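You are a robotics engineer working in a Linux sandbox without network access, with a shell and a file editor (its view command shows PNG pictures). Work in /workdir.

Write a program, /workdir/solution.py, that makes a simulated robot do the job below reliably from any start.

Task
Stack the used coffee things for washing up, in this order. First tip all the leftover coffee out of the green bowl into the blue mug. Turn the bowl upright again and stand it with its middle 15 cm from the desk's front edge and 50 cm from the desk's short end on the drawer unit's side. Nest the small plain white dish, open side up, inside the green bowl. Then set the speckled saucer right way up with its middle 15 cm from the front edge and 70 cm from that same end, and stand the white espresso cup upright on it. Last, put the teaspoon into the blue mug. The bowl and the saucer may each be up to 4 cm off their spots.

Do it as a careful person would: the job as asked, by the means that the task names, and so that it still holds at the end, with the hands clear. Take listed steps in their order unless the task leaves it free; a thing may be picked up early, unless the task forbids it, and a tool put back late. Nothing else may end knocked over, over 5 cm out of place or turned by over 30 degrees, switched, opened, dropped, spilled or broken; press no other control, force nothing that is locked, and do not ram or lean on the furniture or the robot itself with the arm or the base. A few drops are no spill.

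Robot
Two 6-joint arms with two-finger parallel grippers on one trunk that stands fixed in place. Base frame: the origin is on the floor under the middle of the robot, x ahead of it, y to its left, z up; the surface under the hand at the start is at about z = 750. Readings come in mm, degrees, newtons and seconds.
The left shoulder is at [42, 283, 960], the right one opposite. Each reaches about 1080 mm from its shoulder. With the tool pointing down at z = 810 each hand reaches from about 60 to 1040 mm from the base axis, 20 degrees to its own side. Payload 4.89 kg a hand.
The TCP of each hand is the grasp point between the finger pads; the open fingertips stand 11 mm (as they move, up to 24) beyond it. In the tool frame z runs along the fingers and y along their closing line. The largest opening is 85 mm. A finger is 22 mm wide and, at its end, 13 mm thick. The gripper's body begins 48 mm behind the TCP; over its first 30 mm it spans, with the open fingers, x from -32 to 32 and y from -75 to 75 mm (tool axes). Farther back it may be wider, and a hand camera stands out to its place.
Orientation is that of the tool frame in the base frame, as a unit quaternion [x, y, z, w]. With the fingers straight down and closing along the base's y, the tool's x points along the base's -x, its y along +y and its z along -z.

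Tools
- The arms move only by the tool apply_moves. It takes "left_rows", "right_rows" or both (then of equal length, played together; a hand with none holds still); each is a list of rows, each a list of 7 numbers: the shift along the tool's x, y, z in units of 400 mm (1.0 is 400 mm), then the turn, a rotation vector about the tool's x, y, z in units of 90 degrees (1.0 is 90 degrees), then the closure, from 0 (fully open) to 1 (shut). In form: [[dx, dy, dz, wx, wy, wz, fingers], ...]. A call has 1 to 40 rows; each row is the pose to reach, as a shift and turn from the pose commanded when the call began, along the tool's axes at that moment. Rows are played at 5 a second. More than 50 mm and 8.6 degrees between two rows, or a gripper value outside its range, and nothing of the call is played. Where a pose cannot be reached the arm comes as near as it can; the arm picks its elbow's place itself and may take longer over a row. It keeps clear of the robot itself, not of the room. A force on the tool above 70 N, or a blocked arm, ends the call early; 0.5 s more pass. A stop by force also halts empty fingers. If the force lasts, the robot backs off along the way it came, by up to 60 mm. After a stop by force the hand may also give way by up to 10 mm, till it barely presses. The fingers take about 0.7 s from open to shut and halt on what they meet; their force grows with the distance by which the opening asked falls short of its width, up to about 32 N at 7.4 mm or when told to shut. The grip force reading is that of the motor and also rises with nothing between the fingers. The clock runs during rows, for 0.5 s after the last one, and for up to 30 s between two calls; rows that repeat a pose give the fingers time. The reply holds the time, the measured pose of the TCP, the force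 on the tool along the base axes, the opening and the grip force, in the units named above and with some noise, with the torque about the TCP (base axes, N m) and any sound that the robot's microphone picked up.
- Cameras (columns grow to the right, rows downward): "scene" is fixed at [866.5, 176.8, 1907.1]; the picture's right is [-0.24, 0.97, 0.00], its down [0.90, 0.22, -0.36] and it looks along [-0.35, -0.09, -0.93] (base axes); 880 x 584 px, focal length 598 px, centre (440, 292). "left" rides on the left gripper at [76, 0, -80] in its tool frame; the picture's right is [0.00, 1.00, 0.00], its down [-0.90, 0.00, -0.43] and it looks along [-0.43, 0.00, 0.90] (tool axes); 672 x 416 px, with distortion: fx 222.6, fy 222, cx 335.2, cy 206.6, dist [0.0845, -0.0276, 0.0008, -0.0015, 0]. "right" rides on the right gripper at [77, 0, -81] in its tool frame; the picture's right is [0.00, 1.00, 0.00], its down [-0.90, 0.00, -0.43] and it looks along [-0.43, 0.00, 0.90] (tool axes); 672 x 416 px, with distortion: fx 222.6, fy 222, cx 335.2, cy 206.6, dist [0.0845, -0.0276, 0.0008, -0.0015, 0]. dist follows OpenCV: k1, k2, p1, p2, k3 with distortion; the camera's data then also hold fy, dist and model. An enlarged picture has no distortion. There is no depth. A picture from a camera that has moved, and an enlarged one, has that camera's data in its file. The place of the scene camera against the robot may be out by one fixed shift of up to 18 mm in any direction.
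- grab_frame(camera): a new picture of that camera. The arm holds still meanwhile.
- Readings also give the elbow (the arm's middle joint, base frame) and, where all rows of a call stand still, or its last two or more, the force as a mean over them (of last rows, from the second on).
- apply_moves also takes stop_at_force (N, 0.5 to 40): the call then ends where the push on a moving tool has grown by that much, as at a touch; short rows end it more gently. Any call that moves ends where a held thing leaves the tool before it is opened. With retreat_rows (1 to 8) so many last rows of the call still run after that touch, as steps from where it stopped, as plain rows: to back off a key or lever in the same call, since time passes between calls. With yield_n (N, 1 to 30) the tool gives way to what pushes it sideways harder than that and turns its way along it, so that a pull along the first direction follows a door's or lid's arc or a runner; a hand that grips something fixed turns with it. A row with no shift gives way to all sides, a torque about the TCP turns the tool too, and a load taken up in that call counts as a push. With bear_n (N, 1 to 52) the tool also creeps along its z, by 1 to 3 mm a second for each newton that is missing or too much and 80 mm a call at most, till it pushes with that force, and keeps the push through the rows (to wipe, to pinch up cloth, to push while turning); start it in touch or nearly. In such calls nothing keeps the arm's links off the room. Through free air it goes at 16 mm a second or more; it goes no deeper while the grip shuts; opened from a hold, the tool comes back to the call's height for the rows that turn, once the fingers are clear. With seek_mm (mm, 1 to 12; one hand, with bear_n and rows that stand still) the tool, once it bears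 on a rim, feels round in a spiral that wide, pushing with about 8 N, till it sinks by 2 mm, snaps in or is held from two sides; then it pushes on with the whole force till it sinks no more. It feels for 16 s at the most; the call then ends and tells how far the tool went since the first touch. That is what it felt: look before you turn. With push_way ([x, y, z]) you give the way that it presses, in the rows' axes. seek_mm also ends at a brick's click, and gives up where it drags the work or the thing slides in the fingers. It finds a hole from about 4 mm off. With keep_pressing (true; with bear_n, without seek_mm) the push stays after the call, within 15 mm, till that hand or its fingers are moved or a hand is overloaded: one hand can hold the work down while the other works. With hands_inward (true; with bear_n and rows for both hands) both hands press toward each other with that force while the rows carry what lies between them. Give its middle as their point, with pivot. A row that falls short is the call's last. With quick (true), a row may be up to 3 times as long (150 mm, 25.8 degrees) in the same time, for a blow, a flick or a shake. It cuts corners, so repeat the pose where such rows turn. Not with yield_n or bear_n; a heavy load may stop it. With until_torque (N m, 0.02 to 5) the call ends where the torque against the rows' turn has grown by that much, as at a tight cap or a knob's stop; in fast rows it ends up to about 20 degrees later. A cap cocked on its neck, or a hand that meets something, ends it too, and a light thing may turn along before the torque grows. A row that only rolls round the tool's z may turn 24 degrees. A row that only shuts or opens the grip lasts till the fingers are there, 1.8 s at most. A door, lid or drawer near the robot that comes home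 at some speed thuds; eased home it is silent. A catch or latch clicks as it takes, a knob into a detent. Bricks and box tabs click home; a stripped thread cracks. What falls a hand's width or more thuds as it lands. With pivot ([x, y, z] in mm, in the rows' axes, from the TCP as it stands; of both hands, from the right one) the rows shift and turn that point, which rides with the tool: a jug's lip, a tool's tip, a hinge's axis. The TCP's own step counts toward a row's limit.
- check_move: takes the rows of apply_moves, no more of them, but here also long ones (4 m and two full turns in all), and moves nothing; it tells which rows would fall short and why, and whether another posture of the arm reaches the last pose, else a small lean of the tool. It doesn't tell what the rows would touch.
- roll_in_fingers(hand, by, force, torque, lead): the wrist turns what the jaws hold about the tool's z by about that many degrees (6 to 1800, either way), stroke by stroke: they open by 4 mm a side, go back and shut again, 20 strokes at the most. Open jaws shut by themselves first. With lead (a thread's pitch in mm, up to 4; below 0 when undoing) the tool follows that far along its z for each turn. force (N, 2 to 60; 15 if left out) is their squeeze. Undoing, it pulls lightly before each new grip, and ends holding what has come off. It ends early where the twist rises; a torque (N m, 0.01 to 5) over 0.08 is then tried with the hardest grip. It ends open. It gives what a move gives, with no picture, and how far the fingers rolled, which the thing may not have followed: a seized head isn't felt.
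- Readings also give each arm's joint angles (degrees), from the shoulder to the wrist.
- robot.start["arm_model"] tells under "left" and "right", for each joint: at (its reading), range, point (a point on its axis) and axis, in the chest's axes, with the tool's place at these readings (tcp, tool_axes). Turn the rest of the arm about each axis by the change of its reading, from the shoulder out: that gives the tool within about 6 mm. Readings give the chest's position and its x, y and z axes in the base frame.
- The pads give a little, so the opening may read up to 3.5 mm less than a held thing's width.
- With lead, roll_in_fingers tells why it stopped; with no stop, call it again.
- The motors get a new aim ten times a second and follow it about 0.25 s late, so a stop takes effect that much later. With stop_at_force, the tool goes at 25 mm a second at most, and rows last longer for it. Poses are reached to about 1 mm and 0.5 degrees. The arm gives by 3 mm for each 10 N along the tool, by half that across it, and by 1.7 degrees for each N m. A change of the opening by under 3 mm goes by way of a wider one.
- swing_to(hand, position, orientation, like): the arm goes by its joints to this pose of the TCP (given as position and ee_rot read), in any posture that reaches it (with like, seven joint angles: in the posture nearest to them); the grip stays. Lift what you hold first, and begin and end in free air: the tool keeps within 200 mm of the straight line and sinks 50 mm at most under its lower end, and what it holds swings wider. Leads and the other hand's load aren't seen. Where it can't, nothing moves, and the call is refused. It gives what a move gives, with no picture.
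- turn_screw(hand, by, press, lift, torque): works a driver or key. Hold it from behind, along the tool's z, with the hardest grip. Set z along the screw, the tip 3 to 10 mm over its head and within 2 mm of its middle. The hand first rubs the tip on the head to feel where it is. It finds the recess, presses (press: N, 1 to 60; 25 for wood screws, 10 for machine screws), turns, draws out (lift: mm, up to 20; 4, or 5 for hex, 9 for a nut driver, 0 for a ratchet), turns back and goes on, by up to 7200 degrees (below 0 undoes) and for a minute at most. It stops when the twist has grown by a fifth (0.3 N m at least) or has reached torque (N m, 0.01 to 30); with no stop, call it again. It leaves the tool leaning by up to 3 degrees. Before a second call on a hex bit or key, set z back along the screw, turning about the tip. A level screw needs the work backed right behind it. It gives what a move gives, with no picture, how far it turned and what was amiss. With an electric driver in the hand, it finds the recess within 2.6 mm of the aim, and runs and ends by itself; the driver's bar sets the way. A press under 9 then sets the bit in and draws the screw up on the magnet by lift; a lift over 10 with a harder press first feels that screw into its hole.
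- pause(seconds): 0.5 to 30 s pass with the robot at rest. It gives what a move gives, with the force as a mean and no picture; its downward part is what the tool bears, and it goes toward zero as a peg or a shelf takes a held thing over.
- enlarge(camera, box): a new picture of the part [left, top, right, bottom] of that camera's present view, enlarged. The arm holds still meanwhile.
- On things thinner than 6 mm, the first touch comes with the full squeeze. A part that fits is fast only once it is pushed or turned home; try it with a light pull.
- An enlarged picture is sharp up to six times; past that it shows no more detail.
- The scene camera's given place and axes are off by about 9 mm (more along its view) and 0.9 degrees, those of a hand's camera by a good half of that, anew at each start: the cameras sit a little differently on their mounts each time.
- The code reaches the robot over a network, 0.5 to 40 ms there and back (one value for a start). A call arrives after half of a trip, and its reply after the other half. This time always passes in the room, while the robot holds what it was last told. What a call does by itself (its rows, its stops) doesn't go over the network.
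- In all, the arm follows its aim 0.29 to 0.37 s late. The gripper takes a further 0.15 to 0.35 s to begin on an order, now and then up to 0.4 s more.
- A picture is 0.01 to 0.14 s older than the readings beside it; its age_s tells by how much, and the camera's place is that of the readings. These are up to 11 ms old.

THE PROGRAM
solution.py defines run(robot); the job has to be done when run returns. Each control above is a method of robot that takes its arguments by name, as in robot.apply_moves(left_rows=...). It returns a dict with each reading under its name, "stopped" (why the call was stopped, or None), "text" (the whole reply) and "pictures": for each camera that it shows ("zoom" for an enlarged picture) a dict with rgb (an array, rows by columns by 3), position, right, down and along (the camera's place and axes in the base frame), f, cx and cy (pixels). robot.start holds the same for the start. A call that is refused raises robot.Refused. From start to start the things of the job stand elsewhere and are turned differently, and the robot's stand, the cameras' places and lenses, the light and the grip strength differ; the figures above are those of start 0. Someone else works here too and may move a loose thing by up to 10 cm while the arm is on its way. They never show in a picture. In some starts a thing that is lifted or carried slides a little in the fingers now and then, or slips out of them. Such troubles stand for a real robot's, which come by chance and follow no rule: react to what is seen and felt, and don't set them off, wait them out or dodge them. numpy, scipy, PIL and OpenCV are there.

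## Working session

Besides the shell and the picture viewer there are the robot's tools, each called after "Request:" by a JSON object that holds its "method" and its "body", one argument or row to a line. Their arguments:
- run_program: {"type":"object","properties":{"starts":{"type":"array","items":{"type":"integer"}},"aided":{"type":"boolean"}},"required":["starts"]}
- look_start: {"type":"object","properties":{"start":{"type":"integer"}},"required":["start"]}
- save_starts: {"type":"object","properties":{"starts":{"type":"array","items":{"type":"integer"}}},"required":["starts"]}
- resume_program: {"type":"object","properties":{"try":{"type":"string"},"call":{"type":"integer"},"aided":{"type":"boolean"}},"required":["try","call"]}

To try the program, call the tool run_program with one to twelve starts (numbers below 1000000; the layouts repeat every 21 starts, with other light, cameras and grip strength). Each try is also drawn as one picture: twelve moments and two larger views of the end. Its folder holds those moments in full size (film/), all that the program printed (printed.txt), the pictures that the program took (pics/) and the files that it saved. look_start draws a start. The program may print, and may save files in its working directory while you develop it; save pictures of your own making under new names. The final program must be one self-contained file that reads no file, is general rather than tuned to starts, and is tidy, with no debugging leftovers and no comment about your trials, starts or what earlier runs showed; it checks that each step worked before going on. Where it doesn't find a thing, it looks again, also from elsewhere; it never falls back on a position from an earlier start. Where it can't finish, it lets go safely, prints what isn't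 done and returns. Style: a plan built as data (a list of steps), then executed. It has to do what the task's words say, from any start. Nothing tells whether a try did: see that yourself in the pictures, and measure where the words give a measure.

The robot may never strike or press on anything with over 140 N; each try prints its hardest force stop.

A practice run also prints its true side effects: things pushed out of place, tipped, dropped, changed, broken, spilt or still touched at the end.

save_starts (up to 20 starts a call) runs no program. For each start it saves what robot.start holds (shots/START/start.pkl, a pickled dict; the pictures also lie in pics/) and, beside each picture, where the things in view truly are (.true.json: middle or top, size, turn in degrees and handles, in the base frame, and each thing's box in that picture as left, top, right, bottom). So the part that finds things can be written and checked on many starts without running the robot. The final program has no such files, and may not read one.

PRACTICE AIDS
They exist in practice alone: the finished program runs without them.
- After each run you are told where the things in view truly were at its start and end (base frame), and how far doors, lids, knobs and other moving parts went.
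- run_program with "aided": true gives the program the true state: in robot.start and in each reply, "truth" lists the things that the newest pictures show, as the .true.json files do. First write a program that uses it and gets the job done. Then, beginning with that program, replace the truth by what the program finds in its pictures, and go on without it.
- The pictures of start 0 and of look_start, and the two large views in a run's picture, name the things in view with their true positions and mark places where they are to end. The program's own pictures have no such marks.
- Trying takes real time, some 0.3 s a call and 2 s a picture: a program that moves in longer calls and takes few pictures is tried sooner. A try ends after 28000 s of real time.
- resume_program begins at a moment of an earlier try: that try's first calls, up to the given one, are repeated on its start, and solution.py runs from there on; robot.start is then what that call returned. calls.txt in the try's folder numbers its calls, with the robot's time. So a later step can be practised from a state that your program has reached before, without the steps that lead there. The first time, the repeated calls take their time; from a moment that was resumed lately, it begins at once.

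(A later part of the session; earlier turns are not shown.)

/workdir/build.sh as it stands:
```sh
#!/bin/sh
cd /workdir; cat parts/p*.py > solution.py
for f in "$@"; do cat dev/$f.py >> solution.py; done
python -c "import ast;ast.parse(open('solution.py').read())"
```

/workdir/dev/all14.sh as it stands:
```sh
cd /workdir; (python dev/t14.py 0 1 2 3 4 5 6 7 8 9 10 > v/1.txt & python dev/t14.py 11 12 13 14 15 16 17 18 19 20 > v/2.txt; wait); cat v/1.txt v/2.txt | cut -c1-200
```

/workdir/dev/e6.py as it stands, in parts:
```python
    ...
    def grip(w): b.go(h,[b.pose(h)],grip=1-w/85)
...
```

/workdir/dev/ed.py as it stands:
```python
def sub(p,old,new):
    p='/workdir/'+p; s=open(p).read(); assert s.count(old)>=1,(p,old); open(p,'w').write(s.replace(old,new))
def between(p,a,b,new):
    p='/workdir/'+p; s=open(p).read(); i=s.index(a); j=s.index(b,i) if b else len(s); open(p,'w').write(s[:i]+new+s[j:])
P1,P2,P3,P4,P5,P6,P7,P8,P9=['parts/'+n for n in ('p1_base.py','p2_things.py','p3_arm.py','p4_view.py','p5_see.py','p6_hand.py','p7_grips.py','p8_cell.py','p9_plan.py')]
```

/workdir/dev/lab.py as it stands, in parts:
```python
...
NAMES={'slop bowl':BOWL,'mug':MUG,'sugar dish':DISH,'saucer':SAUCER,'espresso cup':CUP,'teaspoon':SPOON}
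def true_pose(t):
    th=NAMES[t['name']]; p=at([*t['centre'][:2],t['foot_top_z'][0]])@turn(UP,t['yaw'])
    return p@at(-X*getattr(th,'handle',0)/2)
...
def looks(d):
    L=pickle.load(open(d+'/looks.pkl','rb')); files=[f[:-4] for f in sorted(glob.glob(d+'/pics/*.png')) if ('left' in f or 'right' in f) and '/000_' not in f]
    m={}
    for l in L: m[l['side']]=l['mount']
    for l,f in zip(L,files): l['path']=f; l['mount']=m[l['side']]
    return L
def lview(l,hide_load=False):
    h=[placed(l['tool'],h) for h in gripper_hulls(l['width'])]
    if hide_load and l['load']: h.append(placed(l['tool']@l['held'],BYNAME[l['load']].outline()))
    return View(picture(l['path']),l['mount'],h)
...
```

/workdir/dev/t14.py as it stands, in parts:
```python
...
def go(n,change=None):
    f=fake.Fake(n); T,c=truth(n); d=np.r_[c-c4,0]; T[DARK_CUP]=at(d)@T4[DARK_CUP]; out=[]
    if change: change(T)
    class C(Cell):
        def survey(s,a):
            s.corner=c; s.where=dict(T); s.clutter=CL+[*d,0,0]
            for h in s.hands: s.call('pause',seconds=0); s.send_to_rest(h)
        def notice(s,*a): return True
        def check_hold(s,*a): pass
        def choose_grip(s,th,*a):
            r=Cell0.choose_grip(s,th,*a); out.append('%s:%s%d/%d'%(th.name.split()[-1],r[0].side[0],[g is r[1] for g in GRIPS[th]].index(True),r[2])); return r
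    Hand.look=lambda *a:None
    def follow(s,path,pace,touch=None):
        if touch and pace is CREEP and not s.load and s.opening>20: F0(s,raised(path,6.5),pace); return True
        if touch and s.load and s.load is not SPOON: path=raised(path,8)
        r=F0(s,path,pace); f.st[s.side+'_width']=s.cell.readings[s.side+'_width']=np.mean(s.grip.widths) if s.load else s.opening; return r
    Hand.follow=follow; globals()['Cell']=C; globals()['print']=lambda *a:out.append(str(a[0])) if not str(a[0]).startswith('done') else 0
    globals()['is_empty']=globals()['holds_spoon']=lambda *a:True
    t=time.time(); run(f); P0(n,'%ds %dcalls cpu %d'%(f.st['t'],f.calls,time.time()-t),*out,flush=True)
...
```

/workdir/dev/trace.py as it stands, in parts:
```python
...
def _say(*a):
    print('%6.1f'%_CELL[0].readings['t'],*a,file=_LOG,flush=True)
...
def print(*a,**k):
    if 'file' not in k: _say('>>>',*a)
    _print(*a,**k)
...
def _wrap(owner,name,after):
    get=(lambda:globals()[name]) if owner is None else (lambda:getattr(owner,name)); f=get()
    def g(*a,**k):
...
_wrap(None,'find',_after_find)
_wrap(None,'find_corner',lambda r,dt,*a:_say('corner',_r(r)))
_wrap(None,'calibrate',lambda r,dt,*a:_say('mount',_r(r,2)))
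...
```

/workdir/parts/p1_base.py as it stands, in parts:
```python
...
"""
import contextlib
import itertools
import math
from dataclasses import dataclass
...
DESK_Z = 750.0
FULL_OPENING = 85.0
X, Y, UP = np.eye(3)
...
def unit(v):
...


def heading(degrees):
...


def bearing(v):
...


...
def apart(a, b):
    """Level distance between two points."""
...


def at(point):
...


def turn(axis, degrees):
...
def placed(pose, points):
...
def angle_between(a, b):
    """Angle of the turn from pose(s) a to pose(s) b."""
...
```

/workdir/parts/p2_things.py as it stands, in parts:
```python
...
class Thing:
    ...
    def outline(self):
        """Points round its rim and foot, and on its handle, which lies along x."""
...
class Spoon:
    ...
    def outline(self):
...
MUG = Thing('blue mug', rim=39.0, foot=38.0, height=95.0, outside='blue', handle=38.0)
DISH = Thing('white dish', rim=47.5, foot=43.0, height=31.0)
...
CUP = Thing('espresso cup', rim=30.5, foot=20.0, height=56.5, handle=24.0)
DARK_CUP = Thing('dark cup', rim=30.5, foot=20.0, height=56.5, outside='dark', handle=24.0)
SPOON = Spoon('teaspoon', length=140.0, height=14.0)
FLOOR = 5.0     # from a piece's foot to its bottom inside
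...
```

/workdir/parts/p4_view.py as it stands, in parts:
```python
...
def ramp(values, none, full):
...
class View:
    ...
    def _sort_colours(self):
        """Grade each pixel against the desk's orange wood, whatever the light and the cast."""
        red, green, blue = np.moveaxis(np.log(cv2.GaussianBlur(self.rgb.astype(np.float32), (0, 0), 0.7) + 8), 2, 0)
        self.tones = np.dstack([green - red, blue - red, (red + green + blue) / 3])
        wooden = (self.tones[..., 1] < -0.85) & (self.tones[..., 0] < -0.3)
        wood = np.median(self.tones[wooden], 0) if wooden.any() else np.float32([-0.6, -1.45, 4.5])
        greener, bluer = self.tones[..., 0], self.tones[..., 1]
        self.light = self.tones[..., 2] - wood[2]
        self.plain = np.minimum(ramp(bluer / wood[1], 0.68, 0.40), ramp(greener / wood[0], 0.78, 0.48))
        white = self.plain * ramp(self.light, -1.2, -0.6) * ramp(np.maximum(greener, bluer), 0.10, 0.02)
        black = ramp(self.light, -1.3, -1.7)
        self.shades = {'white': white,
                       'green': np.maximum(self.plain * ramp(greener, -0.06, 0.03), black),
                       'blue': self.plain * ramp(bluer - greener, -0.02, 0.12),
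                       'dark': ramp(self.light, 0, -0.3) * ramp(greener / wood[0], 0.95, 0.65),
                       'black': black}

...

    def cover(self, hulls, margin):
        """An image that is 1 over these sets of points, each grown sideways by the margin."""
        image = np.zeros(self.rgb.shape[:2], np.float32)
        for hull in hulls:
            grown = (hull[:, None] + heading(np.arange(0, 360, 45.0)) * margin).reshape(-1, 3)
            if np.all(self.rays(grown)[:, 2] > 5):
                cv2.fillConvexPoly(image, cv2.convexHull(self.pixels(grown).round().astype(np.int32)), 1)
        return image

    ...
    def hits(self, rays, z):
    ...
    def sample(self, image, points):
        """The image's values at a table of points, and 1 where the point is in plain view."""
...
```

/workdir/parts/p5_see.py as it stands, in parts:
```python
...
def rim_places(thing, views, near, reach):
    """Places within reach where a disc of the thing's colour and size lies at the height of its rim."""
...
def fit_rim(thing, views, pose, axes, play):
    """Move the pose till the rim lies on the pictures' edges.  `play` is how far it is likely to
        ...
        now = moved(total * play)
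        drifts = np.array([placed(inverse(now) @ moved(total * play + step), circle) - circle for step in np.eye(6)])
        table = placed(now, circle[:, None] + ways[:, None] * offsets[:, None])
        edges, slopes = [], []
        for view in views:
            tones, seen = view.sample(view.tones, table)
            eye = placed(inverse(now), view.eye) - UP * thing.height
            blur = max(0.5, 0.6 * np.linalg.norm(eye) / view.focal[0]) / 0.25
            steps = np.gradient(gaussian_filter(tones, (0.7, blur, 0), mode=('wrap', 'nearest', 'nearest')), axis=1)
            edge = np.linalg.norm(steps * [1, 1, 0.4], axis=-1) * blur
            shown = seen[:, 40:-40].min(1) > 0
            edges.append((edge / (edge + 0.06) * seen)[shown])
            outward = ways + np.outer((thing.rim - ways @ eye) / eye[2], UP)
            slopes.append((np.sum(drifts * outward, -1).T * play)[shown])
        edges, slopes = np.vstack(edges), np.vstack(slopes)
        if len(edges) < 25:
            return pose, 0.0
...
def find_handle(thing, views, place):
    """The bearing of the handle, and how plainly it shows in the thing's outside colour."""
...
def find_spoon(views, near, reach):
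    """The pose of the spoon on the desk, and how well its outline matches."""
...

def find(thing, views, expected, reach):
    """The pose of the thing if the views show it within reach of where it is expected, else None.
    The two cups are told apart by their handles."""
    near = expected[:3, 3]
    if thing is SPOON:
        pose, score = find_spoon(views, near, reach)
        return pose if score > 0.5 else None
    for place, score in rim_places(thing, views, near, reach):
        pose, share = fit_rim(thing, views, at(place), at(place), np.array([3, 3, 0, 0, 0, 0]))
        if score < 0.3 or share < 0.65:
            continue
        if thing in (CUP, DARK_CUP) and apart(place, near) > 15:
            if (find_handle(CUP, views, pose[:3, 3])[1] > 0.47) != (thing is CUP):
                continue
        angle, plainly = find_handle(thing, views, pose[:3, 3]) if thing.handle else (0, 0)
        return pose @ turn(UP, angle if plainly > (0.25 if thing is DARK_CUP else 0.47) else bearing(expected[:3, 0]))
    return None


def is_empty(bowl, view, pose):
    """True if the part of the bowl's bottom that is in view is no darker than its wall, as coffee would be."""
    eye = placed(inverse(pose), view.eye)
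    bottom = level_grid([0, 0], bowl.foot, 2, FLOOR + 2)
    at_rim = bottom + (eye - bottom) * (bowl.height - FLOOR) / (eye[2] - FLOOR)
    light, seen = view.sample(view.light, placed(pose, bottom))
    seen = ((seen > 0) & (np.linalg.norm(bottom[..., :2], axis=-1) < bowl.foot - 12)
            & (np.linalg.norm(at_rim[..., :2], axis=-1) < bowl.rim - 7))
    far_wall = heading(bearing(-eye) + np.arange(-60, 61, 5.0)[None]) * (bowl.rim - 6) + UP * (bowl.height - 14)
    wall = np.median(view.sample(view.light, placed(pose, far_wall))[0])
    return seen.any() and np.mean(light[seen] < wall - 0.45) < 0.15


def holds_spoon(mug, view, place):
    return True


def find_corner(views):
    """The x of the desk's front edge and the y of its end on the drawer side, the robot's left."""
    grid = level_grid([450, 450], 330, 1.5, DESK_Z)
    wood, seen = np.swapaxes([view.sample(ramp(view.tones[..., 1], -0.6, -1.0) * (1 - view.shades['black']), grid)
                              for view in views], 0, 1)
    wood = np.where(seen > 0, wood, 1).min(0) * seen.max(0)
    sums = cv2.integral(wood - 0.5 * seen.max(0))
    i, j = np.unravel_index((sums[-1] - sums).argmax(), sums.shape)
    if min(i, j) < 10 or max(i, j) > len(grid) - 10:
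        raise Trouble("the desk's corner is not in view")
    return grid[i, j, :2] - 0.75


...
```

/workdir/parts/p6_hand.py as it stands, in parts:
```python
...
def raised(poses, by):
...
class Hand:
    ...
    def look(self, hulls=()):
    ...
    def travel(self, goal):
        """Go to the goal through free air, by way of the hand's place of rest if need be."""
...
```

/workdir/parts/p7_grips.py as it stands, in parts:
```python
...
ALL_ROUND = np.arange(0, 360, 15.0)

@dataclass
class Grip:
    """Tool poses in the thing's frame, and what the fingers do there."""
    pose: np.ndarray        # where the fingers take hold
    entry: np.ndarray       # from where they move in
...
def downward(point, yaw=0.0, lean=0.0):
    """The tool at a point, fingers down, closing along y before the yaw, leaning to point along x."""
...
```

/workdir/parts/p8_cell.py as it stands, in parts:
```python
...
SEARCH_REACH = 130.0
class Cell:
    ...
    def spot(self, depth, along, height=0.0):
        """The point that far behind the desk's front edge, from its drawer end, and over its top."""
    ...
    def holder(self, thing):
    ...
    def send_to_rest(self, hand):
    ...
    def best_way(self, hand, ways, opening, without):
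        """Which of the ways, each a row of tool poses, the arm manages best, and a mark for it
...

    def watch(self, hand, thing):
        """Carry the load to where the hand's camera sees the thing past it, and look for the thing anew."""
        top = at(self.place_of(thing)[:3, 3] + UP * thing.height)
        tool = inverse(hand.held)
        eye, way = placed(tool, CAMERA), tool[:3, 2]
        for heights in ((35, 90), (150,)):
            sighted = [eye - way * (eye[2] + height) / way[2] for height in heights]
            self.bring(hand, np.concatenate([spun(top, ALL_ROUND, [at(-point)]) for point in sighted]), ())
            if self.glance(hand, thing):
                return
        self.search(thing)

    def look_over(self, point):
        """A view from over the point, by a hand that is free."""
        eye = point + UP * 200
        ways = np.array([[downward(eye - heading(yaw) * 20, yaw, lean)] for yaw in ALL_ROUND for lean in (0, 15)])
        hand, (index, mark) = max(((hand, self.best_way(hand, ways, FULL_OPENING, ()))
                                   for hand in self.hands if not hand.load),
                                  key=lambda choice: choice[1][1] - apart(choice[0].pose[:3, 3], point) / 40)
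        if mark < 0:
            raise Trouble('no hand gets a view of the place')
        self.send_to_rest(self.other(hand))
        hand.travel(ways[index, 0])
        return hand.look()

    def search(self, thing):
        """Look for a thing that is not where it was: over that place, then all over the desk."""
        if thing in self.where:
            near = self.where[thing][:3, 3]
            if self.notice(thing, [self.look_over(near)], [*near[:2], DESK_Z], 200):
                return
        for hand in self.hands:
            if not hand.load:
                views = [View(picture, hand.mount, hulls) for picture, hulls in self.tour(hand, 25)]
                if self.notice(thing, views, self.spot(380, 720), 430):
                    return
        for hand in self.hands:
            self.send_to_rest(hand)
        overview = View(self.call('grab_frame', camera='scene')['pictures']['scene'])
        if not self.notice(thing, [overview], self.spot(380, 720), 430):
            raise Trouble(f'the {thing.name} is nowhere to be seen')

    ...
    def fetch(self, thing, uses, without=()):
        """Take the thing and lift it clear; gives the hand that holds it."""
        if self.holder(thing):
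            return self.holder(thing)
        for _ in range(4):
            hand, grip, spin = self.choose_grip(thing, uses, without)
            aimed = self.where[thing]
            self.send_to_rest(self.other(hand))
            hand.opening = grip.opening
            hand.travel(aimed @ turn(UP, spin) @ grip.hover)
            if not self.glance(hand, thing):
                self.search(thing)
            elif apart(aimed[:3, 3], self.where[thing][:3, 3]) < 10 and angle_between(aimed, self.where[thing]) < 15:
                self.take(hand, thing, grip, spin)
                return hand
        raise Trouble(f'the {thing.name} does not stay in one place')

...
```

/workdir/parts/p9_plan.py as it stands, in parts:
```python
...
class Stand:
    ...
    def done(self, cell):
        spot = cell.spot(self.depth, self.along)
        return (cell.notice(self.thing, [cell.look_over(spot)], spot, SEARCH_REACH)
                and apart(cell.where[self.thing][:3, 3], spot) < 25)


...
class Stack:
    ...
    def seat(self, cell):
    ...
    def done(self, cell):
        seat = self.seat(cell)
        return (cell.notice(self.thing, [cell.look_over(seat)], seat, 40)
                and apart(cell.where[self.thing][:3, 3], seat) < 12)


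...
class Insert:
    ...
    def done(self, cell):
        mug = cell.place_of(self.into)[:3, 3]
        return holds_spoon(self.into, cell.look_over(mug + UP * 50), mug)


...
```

View /workdir/v/a.png

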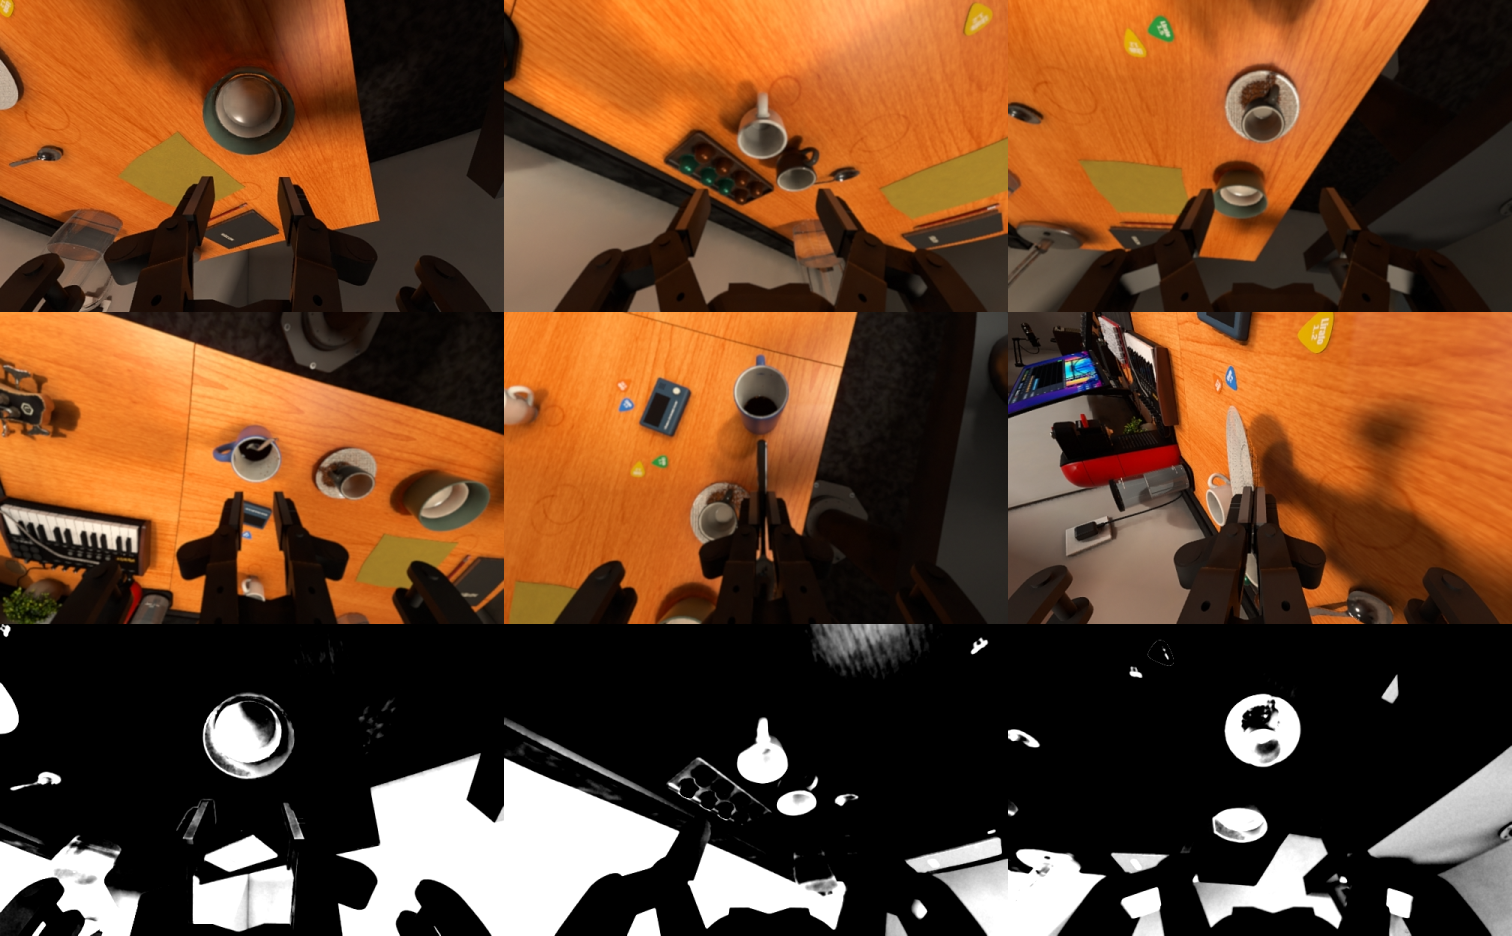

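```bash
cd /workdir; python - <<'EOF'
exec(open('/workdir/dev/ed.py').read())
sub(P1,"import contextlib\n","import contextlib\nimport copy\n")
sub(P4,"    def cover(self, hulls, margin):",'''    def without(self, hulls):
        """The same view with these sets of points blocked out."""
        view = copy.copy(self)
        view.free = self.free * (1 - self.cover(hulls, 2))
        return view

    def cover(self, hulls, margin):''')
between(P5,"def find(thing","def is_empty",'''def colour_at(thing, views, pose):
    """How much the band just inside the rim has the thing's colour, and the share of it that is in view."""
    band = placed(pose, heading(np.arange(0, 360, 6.0))[:, None] * (thing.rim - np.arange(3, 9))[:, None]
                  + UP * thing.height)
    shade, seen = np.swapaxes([view.sample(view.shades[thing.inside], band) for view in views], 0, 1)
    return np.sum(shade * seen) / max(seen.sum(), 1), seen.max(0).mean()


def confirm(thing, views, place):
    """The thing's exact pose if it stands within some mm of the place, else None."""
    pose, share = fit_rim(thing, views, at(place), at(place), np.array([3.5, 3.5, 0, 0, 0, 0]))
    return pose if share > 0.72 and colour_at(thing, views, pose)[0] > 0.35 else None


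def find(thing, views, expected, reach):
    """The pose of the thing if the views show it within reach of where it is expected, else None.
    The two cups are told apart by their handles."""
    near = expected[:3, 3]
    if thing is SPOON:
        pose, score = find_spoon(views, near, reach)
        return pose if score > 0.5 else None
    pose = confirm(thing, views, near)
    if pose is None:
        poses = (confirm(thing, views, place) for place, score in rim_places(thing, views, near, reach) if score > 0.25)
        pose = next((pose for pose in poses if pose is not None and (
            thing not in (CUP, DARK_CUP) or (find_handle(CUP, views, pose[:3, 3])[1] > 0.47) == (thing is CUP))), None)
    if pose is None:
        return None
    angle, plainly = find_handle(thing, views, pose[:3, 3]) if thing.handle else (0, 0)
    return pose @ turn(UP, angle if plainly > (0.25 if thing is DARK_CUP else 0.47) else bearing(expected[:3, 0]))


''')
between(P5,"def holds_spoon","def find_corner",'''def spoon_in(mug, view, place):
    """How plainly a thin bar shows that rises from the mug's bottom and leans out over its rim."""
    steps = np.r_[np.linspace(0.55, 0.9, 12), np.linspace(1.1, 1.25, 6)]
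    ways = heading(np.arange(0, 360, 2.0))
    best = 0.0
    for back, side in itertools.product((10, 25), (-12, -6, 0, 6, 12)):
        foot = place + UP * FLOOR - ways * back + np.cross(UP, ways) * side
        rise = place + ways * (mug.rim - 5) + UP * mug.height - foot
        bar = foot[:, None] + rise[:, None] * steps[:, None]
        across = unit(np.cross(rise, bar[:, -1] - view.eye))[:, None] * 6.5
        (middle, seen), (one, _), (other, _) = (view.sample(view.tones, bar + across * k) for k in (0, 1, -1))
        ridge = np.sqrt(np.maximum(np.sum((middle - one) * (middle - other), -1), 0)) * seen
        best = max(best, np.minimum(np.median(ridge[:, :12], 1), np.median(ridge[:, 12:], 1)).max())
    return best


''')
EOF
cat > dev/t18.py <<'EOF'
# confirm() on every look of the given runs, against the truth
exec(open('/workdir/dev/lab.py').read())
def tpose(t): return true_pose(t)
for d in sys.argv[1:]:
    L=looks(d)
    for i,l in enumerate(L):
        if i<7: continue
        v=lview(l,True); out=[]
        TT=[(NAMES[t['name']],true_pose(t)) for t in l['truth'] if t['name'] in NAMES and 'yaw' in t and t.get('tilt',0)<5 and t['foot_top_z'][0]<758]
        for th,p in TT:
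            if th is SPOON: continue
            w=v.without([placed(q,o.outline()) for o,q in TT if apart(q[:3,3],p[:3,3])>25])
            if apart(p[:3,3],v.hits(UP,DESK_Z))>170: continue
            q=at(p[:3,3]+[4,-3,0]); r,sh=fit_rim(th,[w],q,q,np.array([3.5,3.5,0,0,0,0])); c,s=colour_at(th,[w],r)
            neg=max((lambda r,sh:min(sh/0.72,colour_at(th,[w],r)[0]/0.35))(*fit_rim(th,[w],at(q[:3,3]+o),q,np.array([3.5,3.5,0,0,0,0]))) for o in heading(np.arange(0,360,60.))*35)
            out.append('%s e%.1f sh%.2f c%.2f v%.1f n%.2f'%(th.name.split()[-1],apart(r[:3,3],p[:3,3]),sh,c,s,neg))
            if th is MUG and s>0.8: out[-1]+=' SP%.2f'%spoon_in(MUG,v,r[:3,3])
        print(i,*out,sep=' | ')
EOF
python dev/t18.py runs/018_start4
```

```text
7 | bowl e1.1 sh1.00 c0.99 v0.9 n0.45 | saucer e1.8 sh1.00 c1.00 v0.6 n0.27
8 | saucer e1.4 sh1.00 c1.00 v0.4 n0.29
9
10
11 | mug e5.0 sh0.00 c0.00 v0.0 n0.34
12
13 | bowl e1.9 sh1.00 c0.92 v1.0 n0.33
14 | dish e1.5 sh1.00 c1.00 v1.0 n0.43
15
16 | bowl e1.4 sh1.00 c0.91 v0.8 n0.45
17 | bowl e1.9 sh1.00 c0.00 v0.5 n0.01
18 | bowl e2.8 sh1.00 c0.40 v1.0 n0.44 | dish e2.5 sh1.00 c0.80 v1.0 n0.79
19 | bowl e2.8 sh1.00 c0.41 v1.0 n0.48 | dish e2.4 sh1.00 c0.81 v1.0 n0.79
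20 | bowl e1.7 sh1.00 c0.47 v0.9 n0.43 | dish e1.7 sh1.00 c0.77 v1.0 n0.88
21 | bowl e2.0 sh1.00 c0.41 v1.0 n0.37 | dish e2.1 sh1.00 c0.80 v1.0 n1.00
22 | saucer e1.9 sh1.00 c1.00 v1.0 n0.34 | cup e7.7 sh1.00 c0.99 v0.4 n0.97 | cup e2.7 sh1.00 c1.00 v0.8 n0.77
23 | cup e6.9 sh0.91 c0.99 v0.7 n0.71 | cup e5.0 sh0.00 c0.00 v0.0 n0.00
24
25 | saucer e1.7 sh1.00 c1.00 v1.0 n0.49
26 | cup e1.9 sh1.00 c0.99 v1.0 n0.63 | cup e2.0 sh1.00 c0.99 v0.9 n0.78
27 | cup e1.9 sh1.00 c1.00 v1.0 n0.51 | cup e1.1 sh1.00 c0.98 v1.0 n0.63
28 | cup e1.0 sh0.95 c1.00 v1.0 n0.64
29 | bowl e5.0 sh0.00 c0.00 v0.0 n0.00 | dish e5.0 sh0.00 c0.00 v0.0 n0.00 | saucer e1.0 sh1.00 c1.00 v1.0 n0.36
30 | saucer e1.5 sh1.00 c0.87 v0.7 n0.66
31 | bowl e2.0 sh1.00 c0.34 v0.9 n0.76 | dish e2.6 sh0.78 c0.79 v1.0 n0.89 | saucer e0.9 sh1.00 c0.97 v1.0 n0.66 | cup e0.6 sh0.88 c0.93 v1.0 n0.91
32
33
34 | mug e2.2 sh1.00 c0.83 v1.0 n0.65 SP0.36 | saucer e0.8 sh1.00 c0.95 v0.4 n1.03 | cup e0.4 sh0.76 c1.00 v0.5 n0.96
35 | mug e3.4 sh0.98 c0.80 v1.0 n0.74 SP0.77
```

```bash
cd /workdir; python - <<'EOF'
exec(open('/workdir/dev/ed.py').read())
sub(P4,"""                       'dark': ramp(self.light, 0, -0.3) * ramp(greener / wood[0], 0.95, 0.65),""","""                       'dark': ramp(self.light, 0, -0.3) * self.unlike_wood,""")
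sub(P4,"""        white = self.plain""","""        self.unlike_wood = ramp(greener / wood[0], 0.92, 0.62)
        white = self.plain""")
between(P5,"def colour_at","def find(thing",'''def rim_filled(thing, views, pose):
    """How much the band just inside the rim is unlike the desk's wood, and the share of it that is in view."""
    band = placed(pose, heading(np.arange(0, 360, 6.0))[:, None] * (thing.rim - np.arange(3, 9))[:, None]
                  + UP * thing.height)
    filled, seen = np.swapaxes([view.sample(view.unlike_wood, band) for view in views], 0, 1)
    return np.sum(filled * seen) / max(seen.sum(), 1), seen.max(0).mean()


def confirm(thing, views, place):
    """The thing's exact pose if it stands within some mm of the place, else None."""
    pose, share = fit_rim(thing, views, at(place), at(place), np.array([3.5, 3.5, 0, 0, 0, 0]))
    return pose if share > 0.72 and rim_filled(thing, views, pose)[0] > 0.6 else None


''')
sub(P5,"gaussian_filter(tones, (0.7, blur, 0)","gaussian_filter(tones, (40 / thing.rim, blur, 0)")
between(P8,"    def notice","    def watch",'''    def masked(self, views, thing, near):
        """The views with the other things blocked out, but for those that the thing stands in or bears."""
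        poses = {other: pose for other, pose in self.where.items() if apart(pose[:3, 3], near) > 25}
        poses.update({hand.load: hand.pose @ hand.held for hand in self.hands if hand.load})
        hulls = [placed(pose, other.outline()) for other, pose in poses.items() if other is not thing]
        return [view.without(hulls) for view in views]

    def notice(self, thing, views, near, reach):
        """Note where the views show the thing; False if they do not show it."""
        facing = bearing(self.where[thing][:3, 0]) if thing in self.where else 0
        pose = find(thing, self.masked(views, thing, near), at(near) @ turn(UP, facing), reach)
        if pose is not None:
            self.where[thing] = pose
        return pose is not None

    def glance(self, hand, thing):
        """Look for the thing about its last known place, and for any other that has plainly left its own."""
        views = [hand.look()]
        for other, pose in list(self.where.items()):
            if other not in (thing, SPOON) and not self.holder(other):
                filled, seen = rim_filled(other, self.masked(views, other, pose[:3, 3]), pose)
                if seen > 0.6 and filled < 0.55:
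                    self.notice(other, views, pose[:3, 3], SEARCH_REACH)
        return self.notice(thing, views, self.where[thing][:3, 3], SEARCH_REACH)

''')
between(P8,"    def look_over","        for hand in self.hands:\n            if not hand.load:\n                views",'''    def views_of(self, point):
        """Views of the point by a hand that is free: one from over it, then one at a slant."""
        for leans in ((0, 15), (-18,)):
            tools = np.array([downward(point, yaw, lean) for yaw in ALL_ROUND for lean in leans])
            ways = (tools @ at([-20, 0, -190]))[:, None]
            hand, (index, mark) = max(((hand, self.best_way(hand, ways, FULL_OPENING, ()))
                                       for hand in self.hands if not hand.load),
                                      key=lambda choice: choice[1][1] - apart(choice[0].pose[:3, 3], point) / 40)
            if mark > 0:
                self.send_to_rest(self.other(hand))
                hand.travel(ways[index, 0])
                yield hand.look()

    def stands_at(self, thing, place, slack):
        """Look whether the thing stands that near the place."""
        found = any(self.notice(thing, [view], place, SEARCH_REACH) for view in self.views_of(place))
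        return found and apart(self.where[thing][:3, 3], place) < slack

    def search(self, thing):
        """Look for a thing that is not where it was: over that place, then all over the desk."""
        if thing in self.where:
            near = np.r_[self.where[thing][:2, 3], DESK_Z]
            if any(self.notice(thing, [view], near, 200) for view in self.views_of(near)):
                return
''')
sub(P8,"""            aimed = self.where[thing]
            self.send_to_rest(self.other(hand))""","""            before = dict(self.where)
            self.send_to_rest(self.other(hand))""")
sub(P8,"hand.travel(aimed @ turn(UP, spin) @ grip.hover)","hand.travel(before[thing] @ turn(UP, spin) @ grip.hover)")
sub(P8,"""            elif apart(aimed[:3, 3], self.where[thing][:3, 3]) < 10 and angle_between(aimed, self.where[thing]) < 15:
""","""            elif all(apart(pose[:3, 3], self.where[each][:3, 3]) < 10 and angle_between(pose, self.where[each]) < 15
                     for each, pose in before.items()):
""")
between(P9,"        spot = cell.spot(self.depth, self.along)\n        return","\n\n@dataclass\nclass Stack","        return cell.stands_at(self.thing, cell.spot(self.depth, self.along), 25)\n")
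between(P9,"        seat = self.seat(cell)\n        return","\n\n@dataclass\nclass Insert","        return cell.stands_at(self.thing, self.seat(cell), 12)\n")
between(P9,"        return holds_spoon","\n\nPLAN","        return any(spoon_in(self.into, view, mug) > 0.45 for view in cell.views_of(mug + UP * 60))\n")
sub('dev/t14.py',"globals()['is_empty']=globals()['holds_spoon']=lambda *a:True","globals()['is_empty']=globals()['spoon_in']=lambda *a:True")
sub('dev/t14.py',"        def check_hold","        def glance(s,*a): return True\n        def check_hold")
sub('dev/t18.py',"colour_at","rim_filled"); sub('dev/t18.py',"/0.35","/0.6")
sub('dev/trace.py',"_wrap(None,'find_corner'","_wrap(None,'spoon_in',lambda r,dt,*a:_say('spoon_in',round(float(r),2),'look',len(_LOOKS)-1))\n_wrap(None,'is_empty',lambda r,dt,*a:_say('is_empty',r))\n_wrap(None,'find_corner'")
EOF
python dev/t18.py runs/018_start4 | grep -E "^(17|18|21|22|31|34) "; ./build.sh trace; python dev/t14.py 0 17; python - <<'EOF'
exec(open('/workdir/dev/lab.py').read())
L=looks('runs/018_start4')
for i,th,base in ((13,DISH,'green bowl'),(16,DISH,'green bowl'),(25,CUP,'saucer'),(29,CUP,'saucer'),(22,CUP,'saucer')):
    p=raised(L[i]['where'][base],5); print(fit_rim(th,[lview(L[i],True)],p,p,np.array([3.5,3.5,0,0,0,0]))[1])
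EOF
```

```text
17 | bowl e1.9 sh1.00 c0.73 v0.5 n0.70
18 | bowl e2.8 sh1.00 c0.83 v1.0 n0.69 | dish e2.5 sh1.00 c0.87 v1.0 n0.83
21 | bowl e2.0 sh1.00 c0.82 v1.0 n0.68 | dish e2.1 sh1.00 c0.88 v1.0 n0.99
22 | saucer e1.9 sh1.00 c1.00 v1.0 n0.37 | cup e7.7 sh1.00 c1.00 v0.4 n0.97 | cup e3.0 sh1.00 c1.00 v0.8 n0.77
31 | bowl e2.0 sh1.00 c1.00 v0.9 n1.19 | dish e2.6 sh0.79 c0.98 v1.0 n0.86 | saucer e0.9 sh1.00 c1.00 v1.0 n0.63 | cup e0.6 sh0.88 c0.99 v1.0 n0.86
34 | mug e2.2 sh1.00 c0.98 v1.0 n0.62 SP0.36 | saucer e0.8 sh1.00 c0.99 v0.4 n1.03 | cup e0.4 sh0.81 c1.00 v0.5 n0.94
0 172s 77calls cpu 9 bowl:r0/165 dish:l1/135 saucer:l1/195 cup:r2/0 teaspoon:r0/0
17 172s 77calls cpu 8 bowl:r3/315 dish:l3/15 saucer:l0/285 cup:r1/135 teaspoon:r1/0
0.5333333333333333
0.21052631578947367
0.36666666666666664
0.35555555555555557
0.4
```

Request:
{"method": "run_program", "body": {
  "starts": [17,28,35,43],
  "aided": true
}}

```text
start 17: the program ran to its end; ended at 120 s after 59 calls; force stops 0; side effects: none; picture: runs/019_start17/film.png
truly, at the start (base frame, mm): slop bowl middle [670.0, 5.0, 779.0], turned -90.0 degrees; mug middle [405.0, -294.0, 797.0], turned 29.0 degrees; side desk top top [550.0, 50.0, 750.0], turned -90.0 degrees; sugar dish middle [998.0, 37.0, 765.0], turned -22.0 degrees; saucer middle [795.0, -125.0, 758.0], turned -90.0 degrees; espresso cup middle [944.0, -214.0, 778.0], turned -78.0 degrees; teaspoon middle [800.0, -10.0, 757.0], turned -28.0 degrees
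truly, at the end (base frame, mm): slop bowl middle [449.0, -129.0, 779.0], turned 177.0 degrees; mug middle [405.0, -294.0, 797.0], turned 29.0 degrees; side desk top top [550.0, 50.0, 750.0], turned -90.0 degrees; sugar dish middle [998.0, 37.0, 765.0], turned -22.0 degrees; saucer middle [795.0, -125.0, 758.0], turned -90.0 degrees; espresso cup middle [944.0, -214.0, 778.0], turned -78.0 degrees; teaspoon middle [800.0, -10.0, 757.0], turned -28.0 degrees; a tuning key middle [469.0, -699.0, 773.0], turned to -0.0 degrees (shut 0.0, open 540.0); e tuning key middle [458.0, -751.0, 773.0], turned to -0.0 degrees (shut 0.0, open 540.0); d tuning key middle [556.0, -688.0, 773.0], turned to 0.0 degrees (shut 0.0, open 540.0)
truly, parts that move: tuner power button slides from 0 (shut) to 2 (open) mm: -0 at the start, -0 to -0 on the way, -0 at the end; e tuning key turns from 0 (shut) to 540 (open) degrees: -0 at the start, -0 to -0 on the way, -0 at the end; a tuning key turns from 0 (shut) to 540 (open) degrees: -0 at the start, -0 to -0 on the way, -0 at the end; d tuning key turns from 0 (shut) to 540 (open) degrees: 0 at the start, 0 to 0 on the way, 0 at the end
tip the coffee out of the green bowl into the blue mug: the blue mug is not where it was
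tip the coffee out of the green bowl into the blue mug: the blue mug is not where it was
tip the coffee out of the green bowl into the blue mug: the blue mug is not where it was
NOT DONE: tip the coffee out of the green bowl into the blue mug
NOT DONE: stand the green bowl 15 cm from the front edge and 50 cm from the end
NOT DONE: stand the white dish in the green bowl
NOT DONE: stand the saucer 15 cm from the front edge and 70 cm from the end
NOT DONE: stand the espresso cup in the saucer
NOT DONE: put the teaspoon into the blue mug

start 28: the program ran to its end; ended at 216 s after 107 calls; force stops 0; side effects: none; picture: runs/019_start28/film.png
truly, at the start (base frame, mm): slop bowl middle [620.0, 105.0, 779.0], turned -90.0 degrees; mug middle [441.0, -174.0, 797.0], turned -7.0 degrees; side desk top top [500.0, 150.0, 750.0], turned -90.0 degrees; sugar dish middle [835.0, 260.0, 765.0], turned -90.0 degrees; saucer middle [745.0, -25.0, 758.0], turned -90.0 degrees; espresso cup middle [887.0, -105.0, 778.0], turned 26.0 degrees; teaspoon middle [849.0, 102.0, 757.0], turned 153.0 degrees; cleaning cloth middle [678.0, 293.0, 751.0]
truly, at the end (base frame, mm): slop bowl middle [449.0, 205.0, 779.0], turned -83.0 degrees; mug middle [441.0, -174.0, 797.0], turned -7.0 degrees; side desk top top [500.0, 150.0, 750.0], turned -90.0 degrees; sugar dish middle [448.0, 206.0, 769.0], turned -59.0 degrees; saucer middle [763.0, -116.0, 758.0], turned -88.0 degrees; espresso cup middle [887.0, -105.0, 778.0], turned 26.0 degrees; teaspoon middle [849.0, 102.0, 757.0], turned 153.0 degrees; a tuning key middle [419.0, -599.0, 773.0], turned to -0.0 degrees (shut 0.0, open 540.0); e tuning key middle [408.0, -651.0, 773.0], turned to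 -0.0 degrees (shut 0.0, open 540.0); d tuning key middle [506.0, -588.0, 773.0], turned to 0.0 degrees (shut 0.0, open 540.0); g tuning key middle [519.0, -643.0, 773.0], turned to 0.0 degrees (shut 0.0, open 540.0)
truly, parts that move: tuner power button slides from 0 (shut) to 2 (open) mm: -0 at the start, -0 to -0 on the way, -0 at the end; bass c piano key slides from 0 (shut) to 6 (open) mm: -0 at the start, -0 to -0 on the way, -0 at the end; bass d piano key slides from 0 (shut) to 6 (open) mm: -0 at the start, -0 to -0 on the way, -0 at the end; bass e piano key slides from 0 (shut) to 6 (open) mm: -0 at the start, -0 to -0 on the way, -0 at the end; bass f piano key slides from 0 (shut) to 6 (open) mm: -0 at the start, -0 to -0 on the way, -0 at the end; a tuning key turns from 0 (shut) to 540 (open) degrees: -0 at the start, -0 to -0 on the way, -0 at the end; d tuning key turns from 0 (shut) to 540 (open) degrees: 0 at the start, 0 to 0 on the way, 0 at the end; e tuning key turns from 0 (shut) to 540 (open) degrees: -0 at the start, -0 to -0 on the way, -0 at the end
done: tip the coffee out of the green bowl into the blue mug
done: stand the green bowl 15 cm from the front edge and 50 cm from the end
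done: stand the white dish in the green bowl
stand the saucer 15 cm from the front edge and 70 cm from the end: the saucer is not in the fingers
stand the saucer 15 cm from the front edge and 70 cm from the end: the saucer is not in the fingers
stand the saucer 15 cm from the front edge and 70 cm from the end: stopped in row 9 (left hand): the held thing left the tool; the commanded pose is now the measured one
NOT DONE: stand the saucer 15 cm from the front edge and 70 cm from the end
NOT DONE: stand the espresso cup in the saucer
NOT DONE: put the teaspoon into the blue mug

start 35: the program ran to its end; ended at 303 s after 138 calls; force stops 0; side effects: none; picture: runs/019_start35/film.png
truly, at the start (base frame, mm): slop bowl middle [670.0, 105.0, 779.0], turned -90.0 degrees; mug middle [405.0, -208.0, 797.0], turned -9.0 degrees; side desk top top [550.0, 150.0, 750.0], turned -90.0 degrees; sugar dish middle [885.0, 260.0, 765.0], turned -90.0 degrees; saucer middle [795.0, -25.0, 758.0], turned -90.0 degrees; espresso cup middle [910.0, -100.0, 778.0], turned -130.0 degrees; teaspoon middle [887.0, 85.0, 757.0], turned -177.0 degrees; tuner power button middle [647.0, -202.0, 770.0], slid to -0.0 (shut 0.0, open 2.0)
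truly, at the end (base frame, mm): slop bowl middle [497.0, 203.0, 779.0], turned -151.0 degrees; mug middle [405.0, -208.0, 797.0], turned -9.0 degrees; side desk top top [550.0, 150.0, 750.0], turned -90.0 degrees; sugar dish middle [494.0, 202.0, 769.0], turned -61.0 degrees; saucer middle [501.0, 3.0, 758.0], turned -29.0 degrees; espresso cup middle [506.0, -7.0, 783.0], turned -61.0 degrees; teaspoon middle [686.0, 214.0, 757.0], turned -91.0 degrees; a tuning key middle [469.0, -599.0, 773.0], turned to -0.0 degrees (shut 0.0, open 540.0); e tuning key middle [458.0, -651.0, 773.0], turned to -0.0 degrees (shut 0.0, open 540.0); d tuning key middle [556.0, -588.0, 773.0], turned to 0.0 degrees (shut 0.0, open 540.0); g tuning key middle [569.0, -643.0, 773.0], turned to 0.0 degrees (shut 0.0, open 540.0)
truly, parts that move: tuner power button slides from 0 (shut) to 2 (open) mm: -0 at the start, -0 to -0 on the way, -0 at the end; d tuning key turns from 0 (shut) to 540 (open) degrees: 0 at the start, 0 to 0 on the way, 0 at the end; g tuning key turns from 0 (shut) to 540 (open) degrees: 0 at the start, 0 to 0 on the way, 0 at the end; top drawer unit drawer slides from 0 (shut) to 455 (open) mm: 0 at the start, 0 to 0 on the way, 0 at the end; desk lamp switch slides from 0 (shut) to 2 (open) mm: -0 at the start, -0 to -0 on the way, -0 at the end; bass c piano key slides from 0 (shut) to 6 (open) mm: -0 at the start, -0 to -0 on the way, -0 at the end; bass d piano key slides from 0 (shut) to 6 (open) mm: -0 at the start, -0 to -0 on the way, -0 at the end; a tuning key turns from 0 (shut) to 540 (open) degrees: -0 at the start, -0 to -0 on the way, -0 at the end
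done: tip the coffee out of the green bowl into the blue mug
done: stand the green bowl 15 cm from the front edge and 50 cm from the end
done: stand the white dish in the green bowl
done: stand the saucer 15 cm from the front edge and 70 cm from the end
done: stand the espresso cup in the saucer
put the teaspoon into the blue mug: the left hand fell short of its aim
put the teaspoon into the blue mug: the left hand fell short of its aim
put the teaspoon into the blue mug: the left hand fell short of its aim
NOT DONE: put the teaspoon into the blue mug

start 43: the program ran to its end; ended at 153 s after 62 calls; force stops 0; side effects: none; picture: runs/019_start43/film.png
truly, at the start (base frame, mm): slop bowl middle [644.0, -42.0, 779.0], turned 165.0 degrees; mug middle [451.0, -266.0, 797.0], turned 41.0 degrees; side desk top top [550.0, 50.0, 750.0], turned -90.0 degrees; sugar dish middle [885.0, 160.0, 765.0], turned -90.0 degrees; saucer middle [795.0, -125.0, 758.0], turned -90.0 degrees; espresso cup middle [910.0, -200.0, 778.0], turned -130.0 degrees; teaspoon middle [880.0, 24.0, 757.0], turned -162.0 degrees; tuner power button middle [647.0, -302.0, 770.0], slid to -0.0 (shut 0.0, open 2.0); chromatic tuner middle [665.0, -270.0, 758.0], turned -96.0 degrees; pick middle [759.0, -296.0, 750.0], turned -36.0 degrees; pick middle [746.0, -254.0, 750.0], turned 147.0 degrees; bass c piano key middle [790.0, -529.0, 777.0], slid to -0.0 (shut 0.0, open 6.0); coffee machine power button middle [959.0, -592.0, 994.0], slid to -0.0 (shut 0.0, open 2.0); pick middle [651.0, -165.0, 751.0], turned 112.0 degrees; bass d piano key middle [790.0, -549.0, 777.0], slid to -0.0 (shut 0.0, open 6.0); bass c sharp piano key middle [810.0, -538.0,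 781.0], slid to -0.0 (shut 0.0, open 6.0)
truly, at the end (base frame, mm): slop bowl middle [448.0, -125.0, 779.0], turned 71.0 degrees; mug middle [451.0, -266.0, 797.0], turned 41.0 degrees; side desk top top [550.0, 50.0, 750.0], turned -90.0 degrees; sugar dish middle [885.0, 160.0, 765.0], turned -90.0 degrees; saucer middle [795.0, -125.0, 758.0], turned -90.0 degrees; espresso cup middle [910.0, -200.0, 778.0], turned -130.0 degrees; teaspoon middle [880.0, 24.0, 757.0], turned -162.0 degrees; a tuning key middle [469.0, -699.0, 773.0], turned to -0.0 degrees (shut 0.0, open 540.0); e tuning key middle [458.0, -751.0, 773.0], turned to -0.0 degrees (shut 0.0, open 540.0); d tuning key middle [556.0, -688.0, 773.0], turned to 0.0 degrees (shut 0.0, open 540.0)
truly, parts that move: tuner power button slides from 0 (shut) to 2 (open) mm: -0 at the start, -0 to -0 on the way, -0 at the end; bass c piano key slides from 0 (shut) to 6 (open) mm: -0 at the start, -0 to -0 on the way, -0 at the end; coffee machine power button slides from 0 (shut) to 2 (open) mm: -0 at the start, -0 to -0 on the way, -0 at the end; bass d piano key slides from 0 (shut) to 6 (open) mm: -0 at the start, -0 to -0 on the way, -0 at the end; bass c sharp piano key slides from 0 (shut) to 6 (open) mm: -0 at the start, -0 to -0 on the way, -0 at the end; a tuning key turns from 0 (shut) to 540 (open) degrees: -0 at the start, -0 to -0 on the way, -0 at the end; e tuning key turns from 0 (shut) to 540 (open) degrees: -0 at the start, -0 to -0 on the way, -0 at the end; d tuning key turns from 0 (shut) to 540 (open) degrees: 0 at the start, 0 to 0 on the way, 0 at the end
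tip the coffee out of the green bowl into the blue mug: the check shows that it is not done
tip the coffee out of the green bowl into the blue mug: the check shows that it is not done
tip the coffee out of the green bowl into the blue mug: the check shows that it is not done
NOT DONE: tip the coffee out of the green bowl into the blue mug
NOT DONE: stand the green bowl 15 cm from the front edge and 50 cm from the end
NOT DONE: stand the white dish in the green bowl
NOT DONE: stand the saucer 15 cm from the front edge and 70 cm from the end
NOT DONE: stand the espresso cup in the saucer
NOT DONE: put the teaspoon into the blue mug
```

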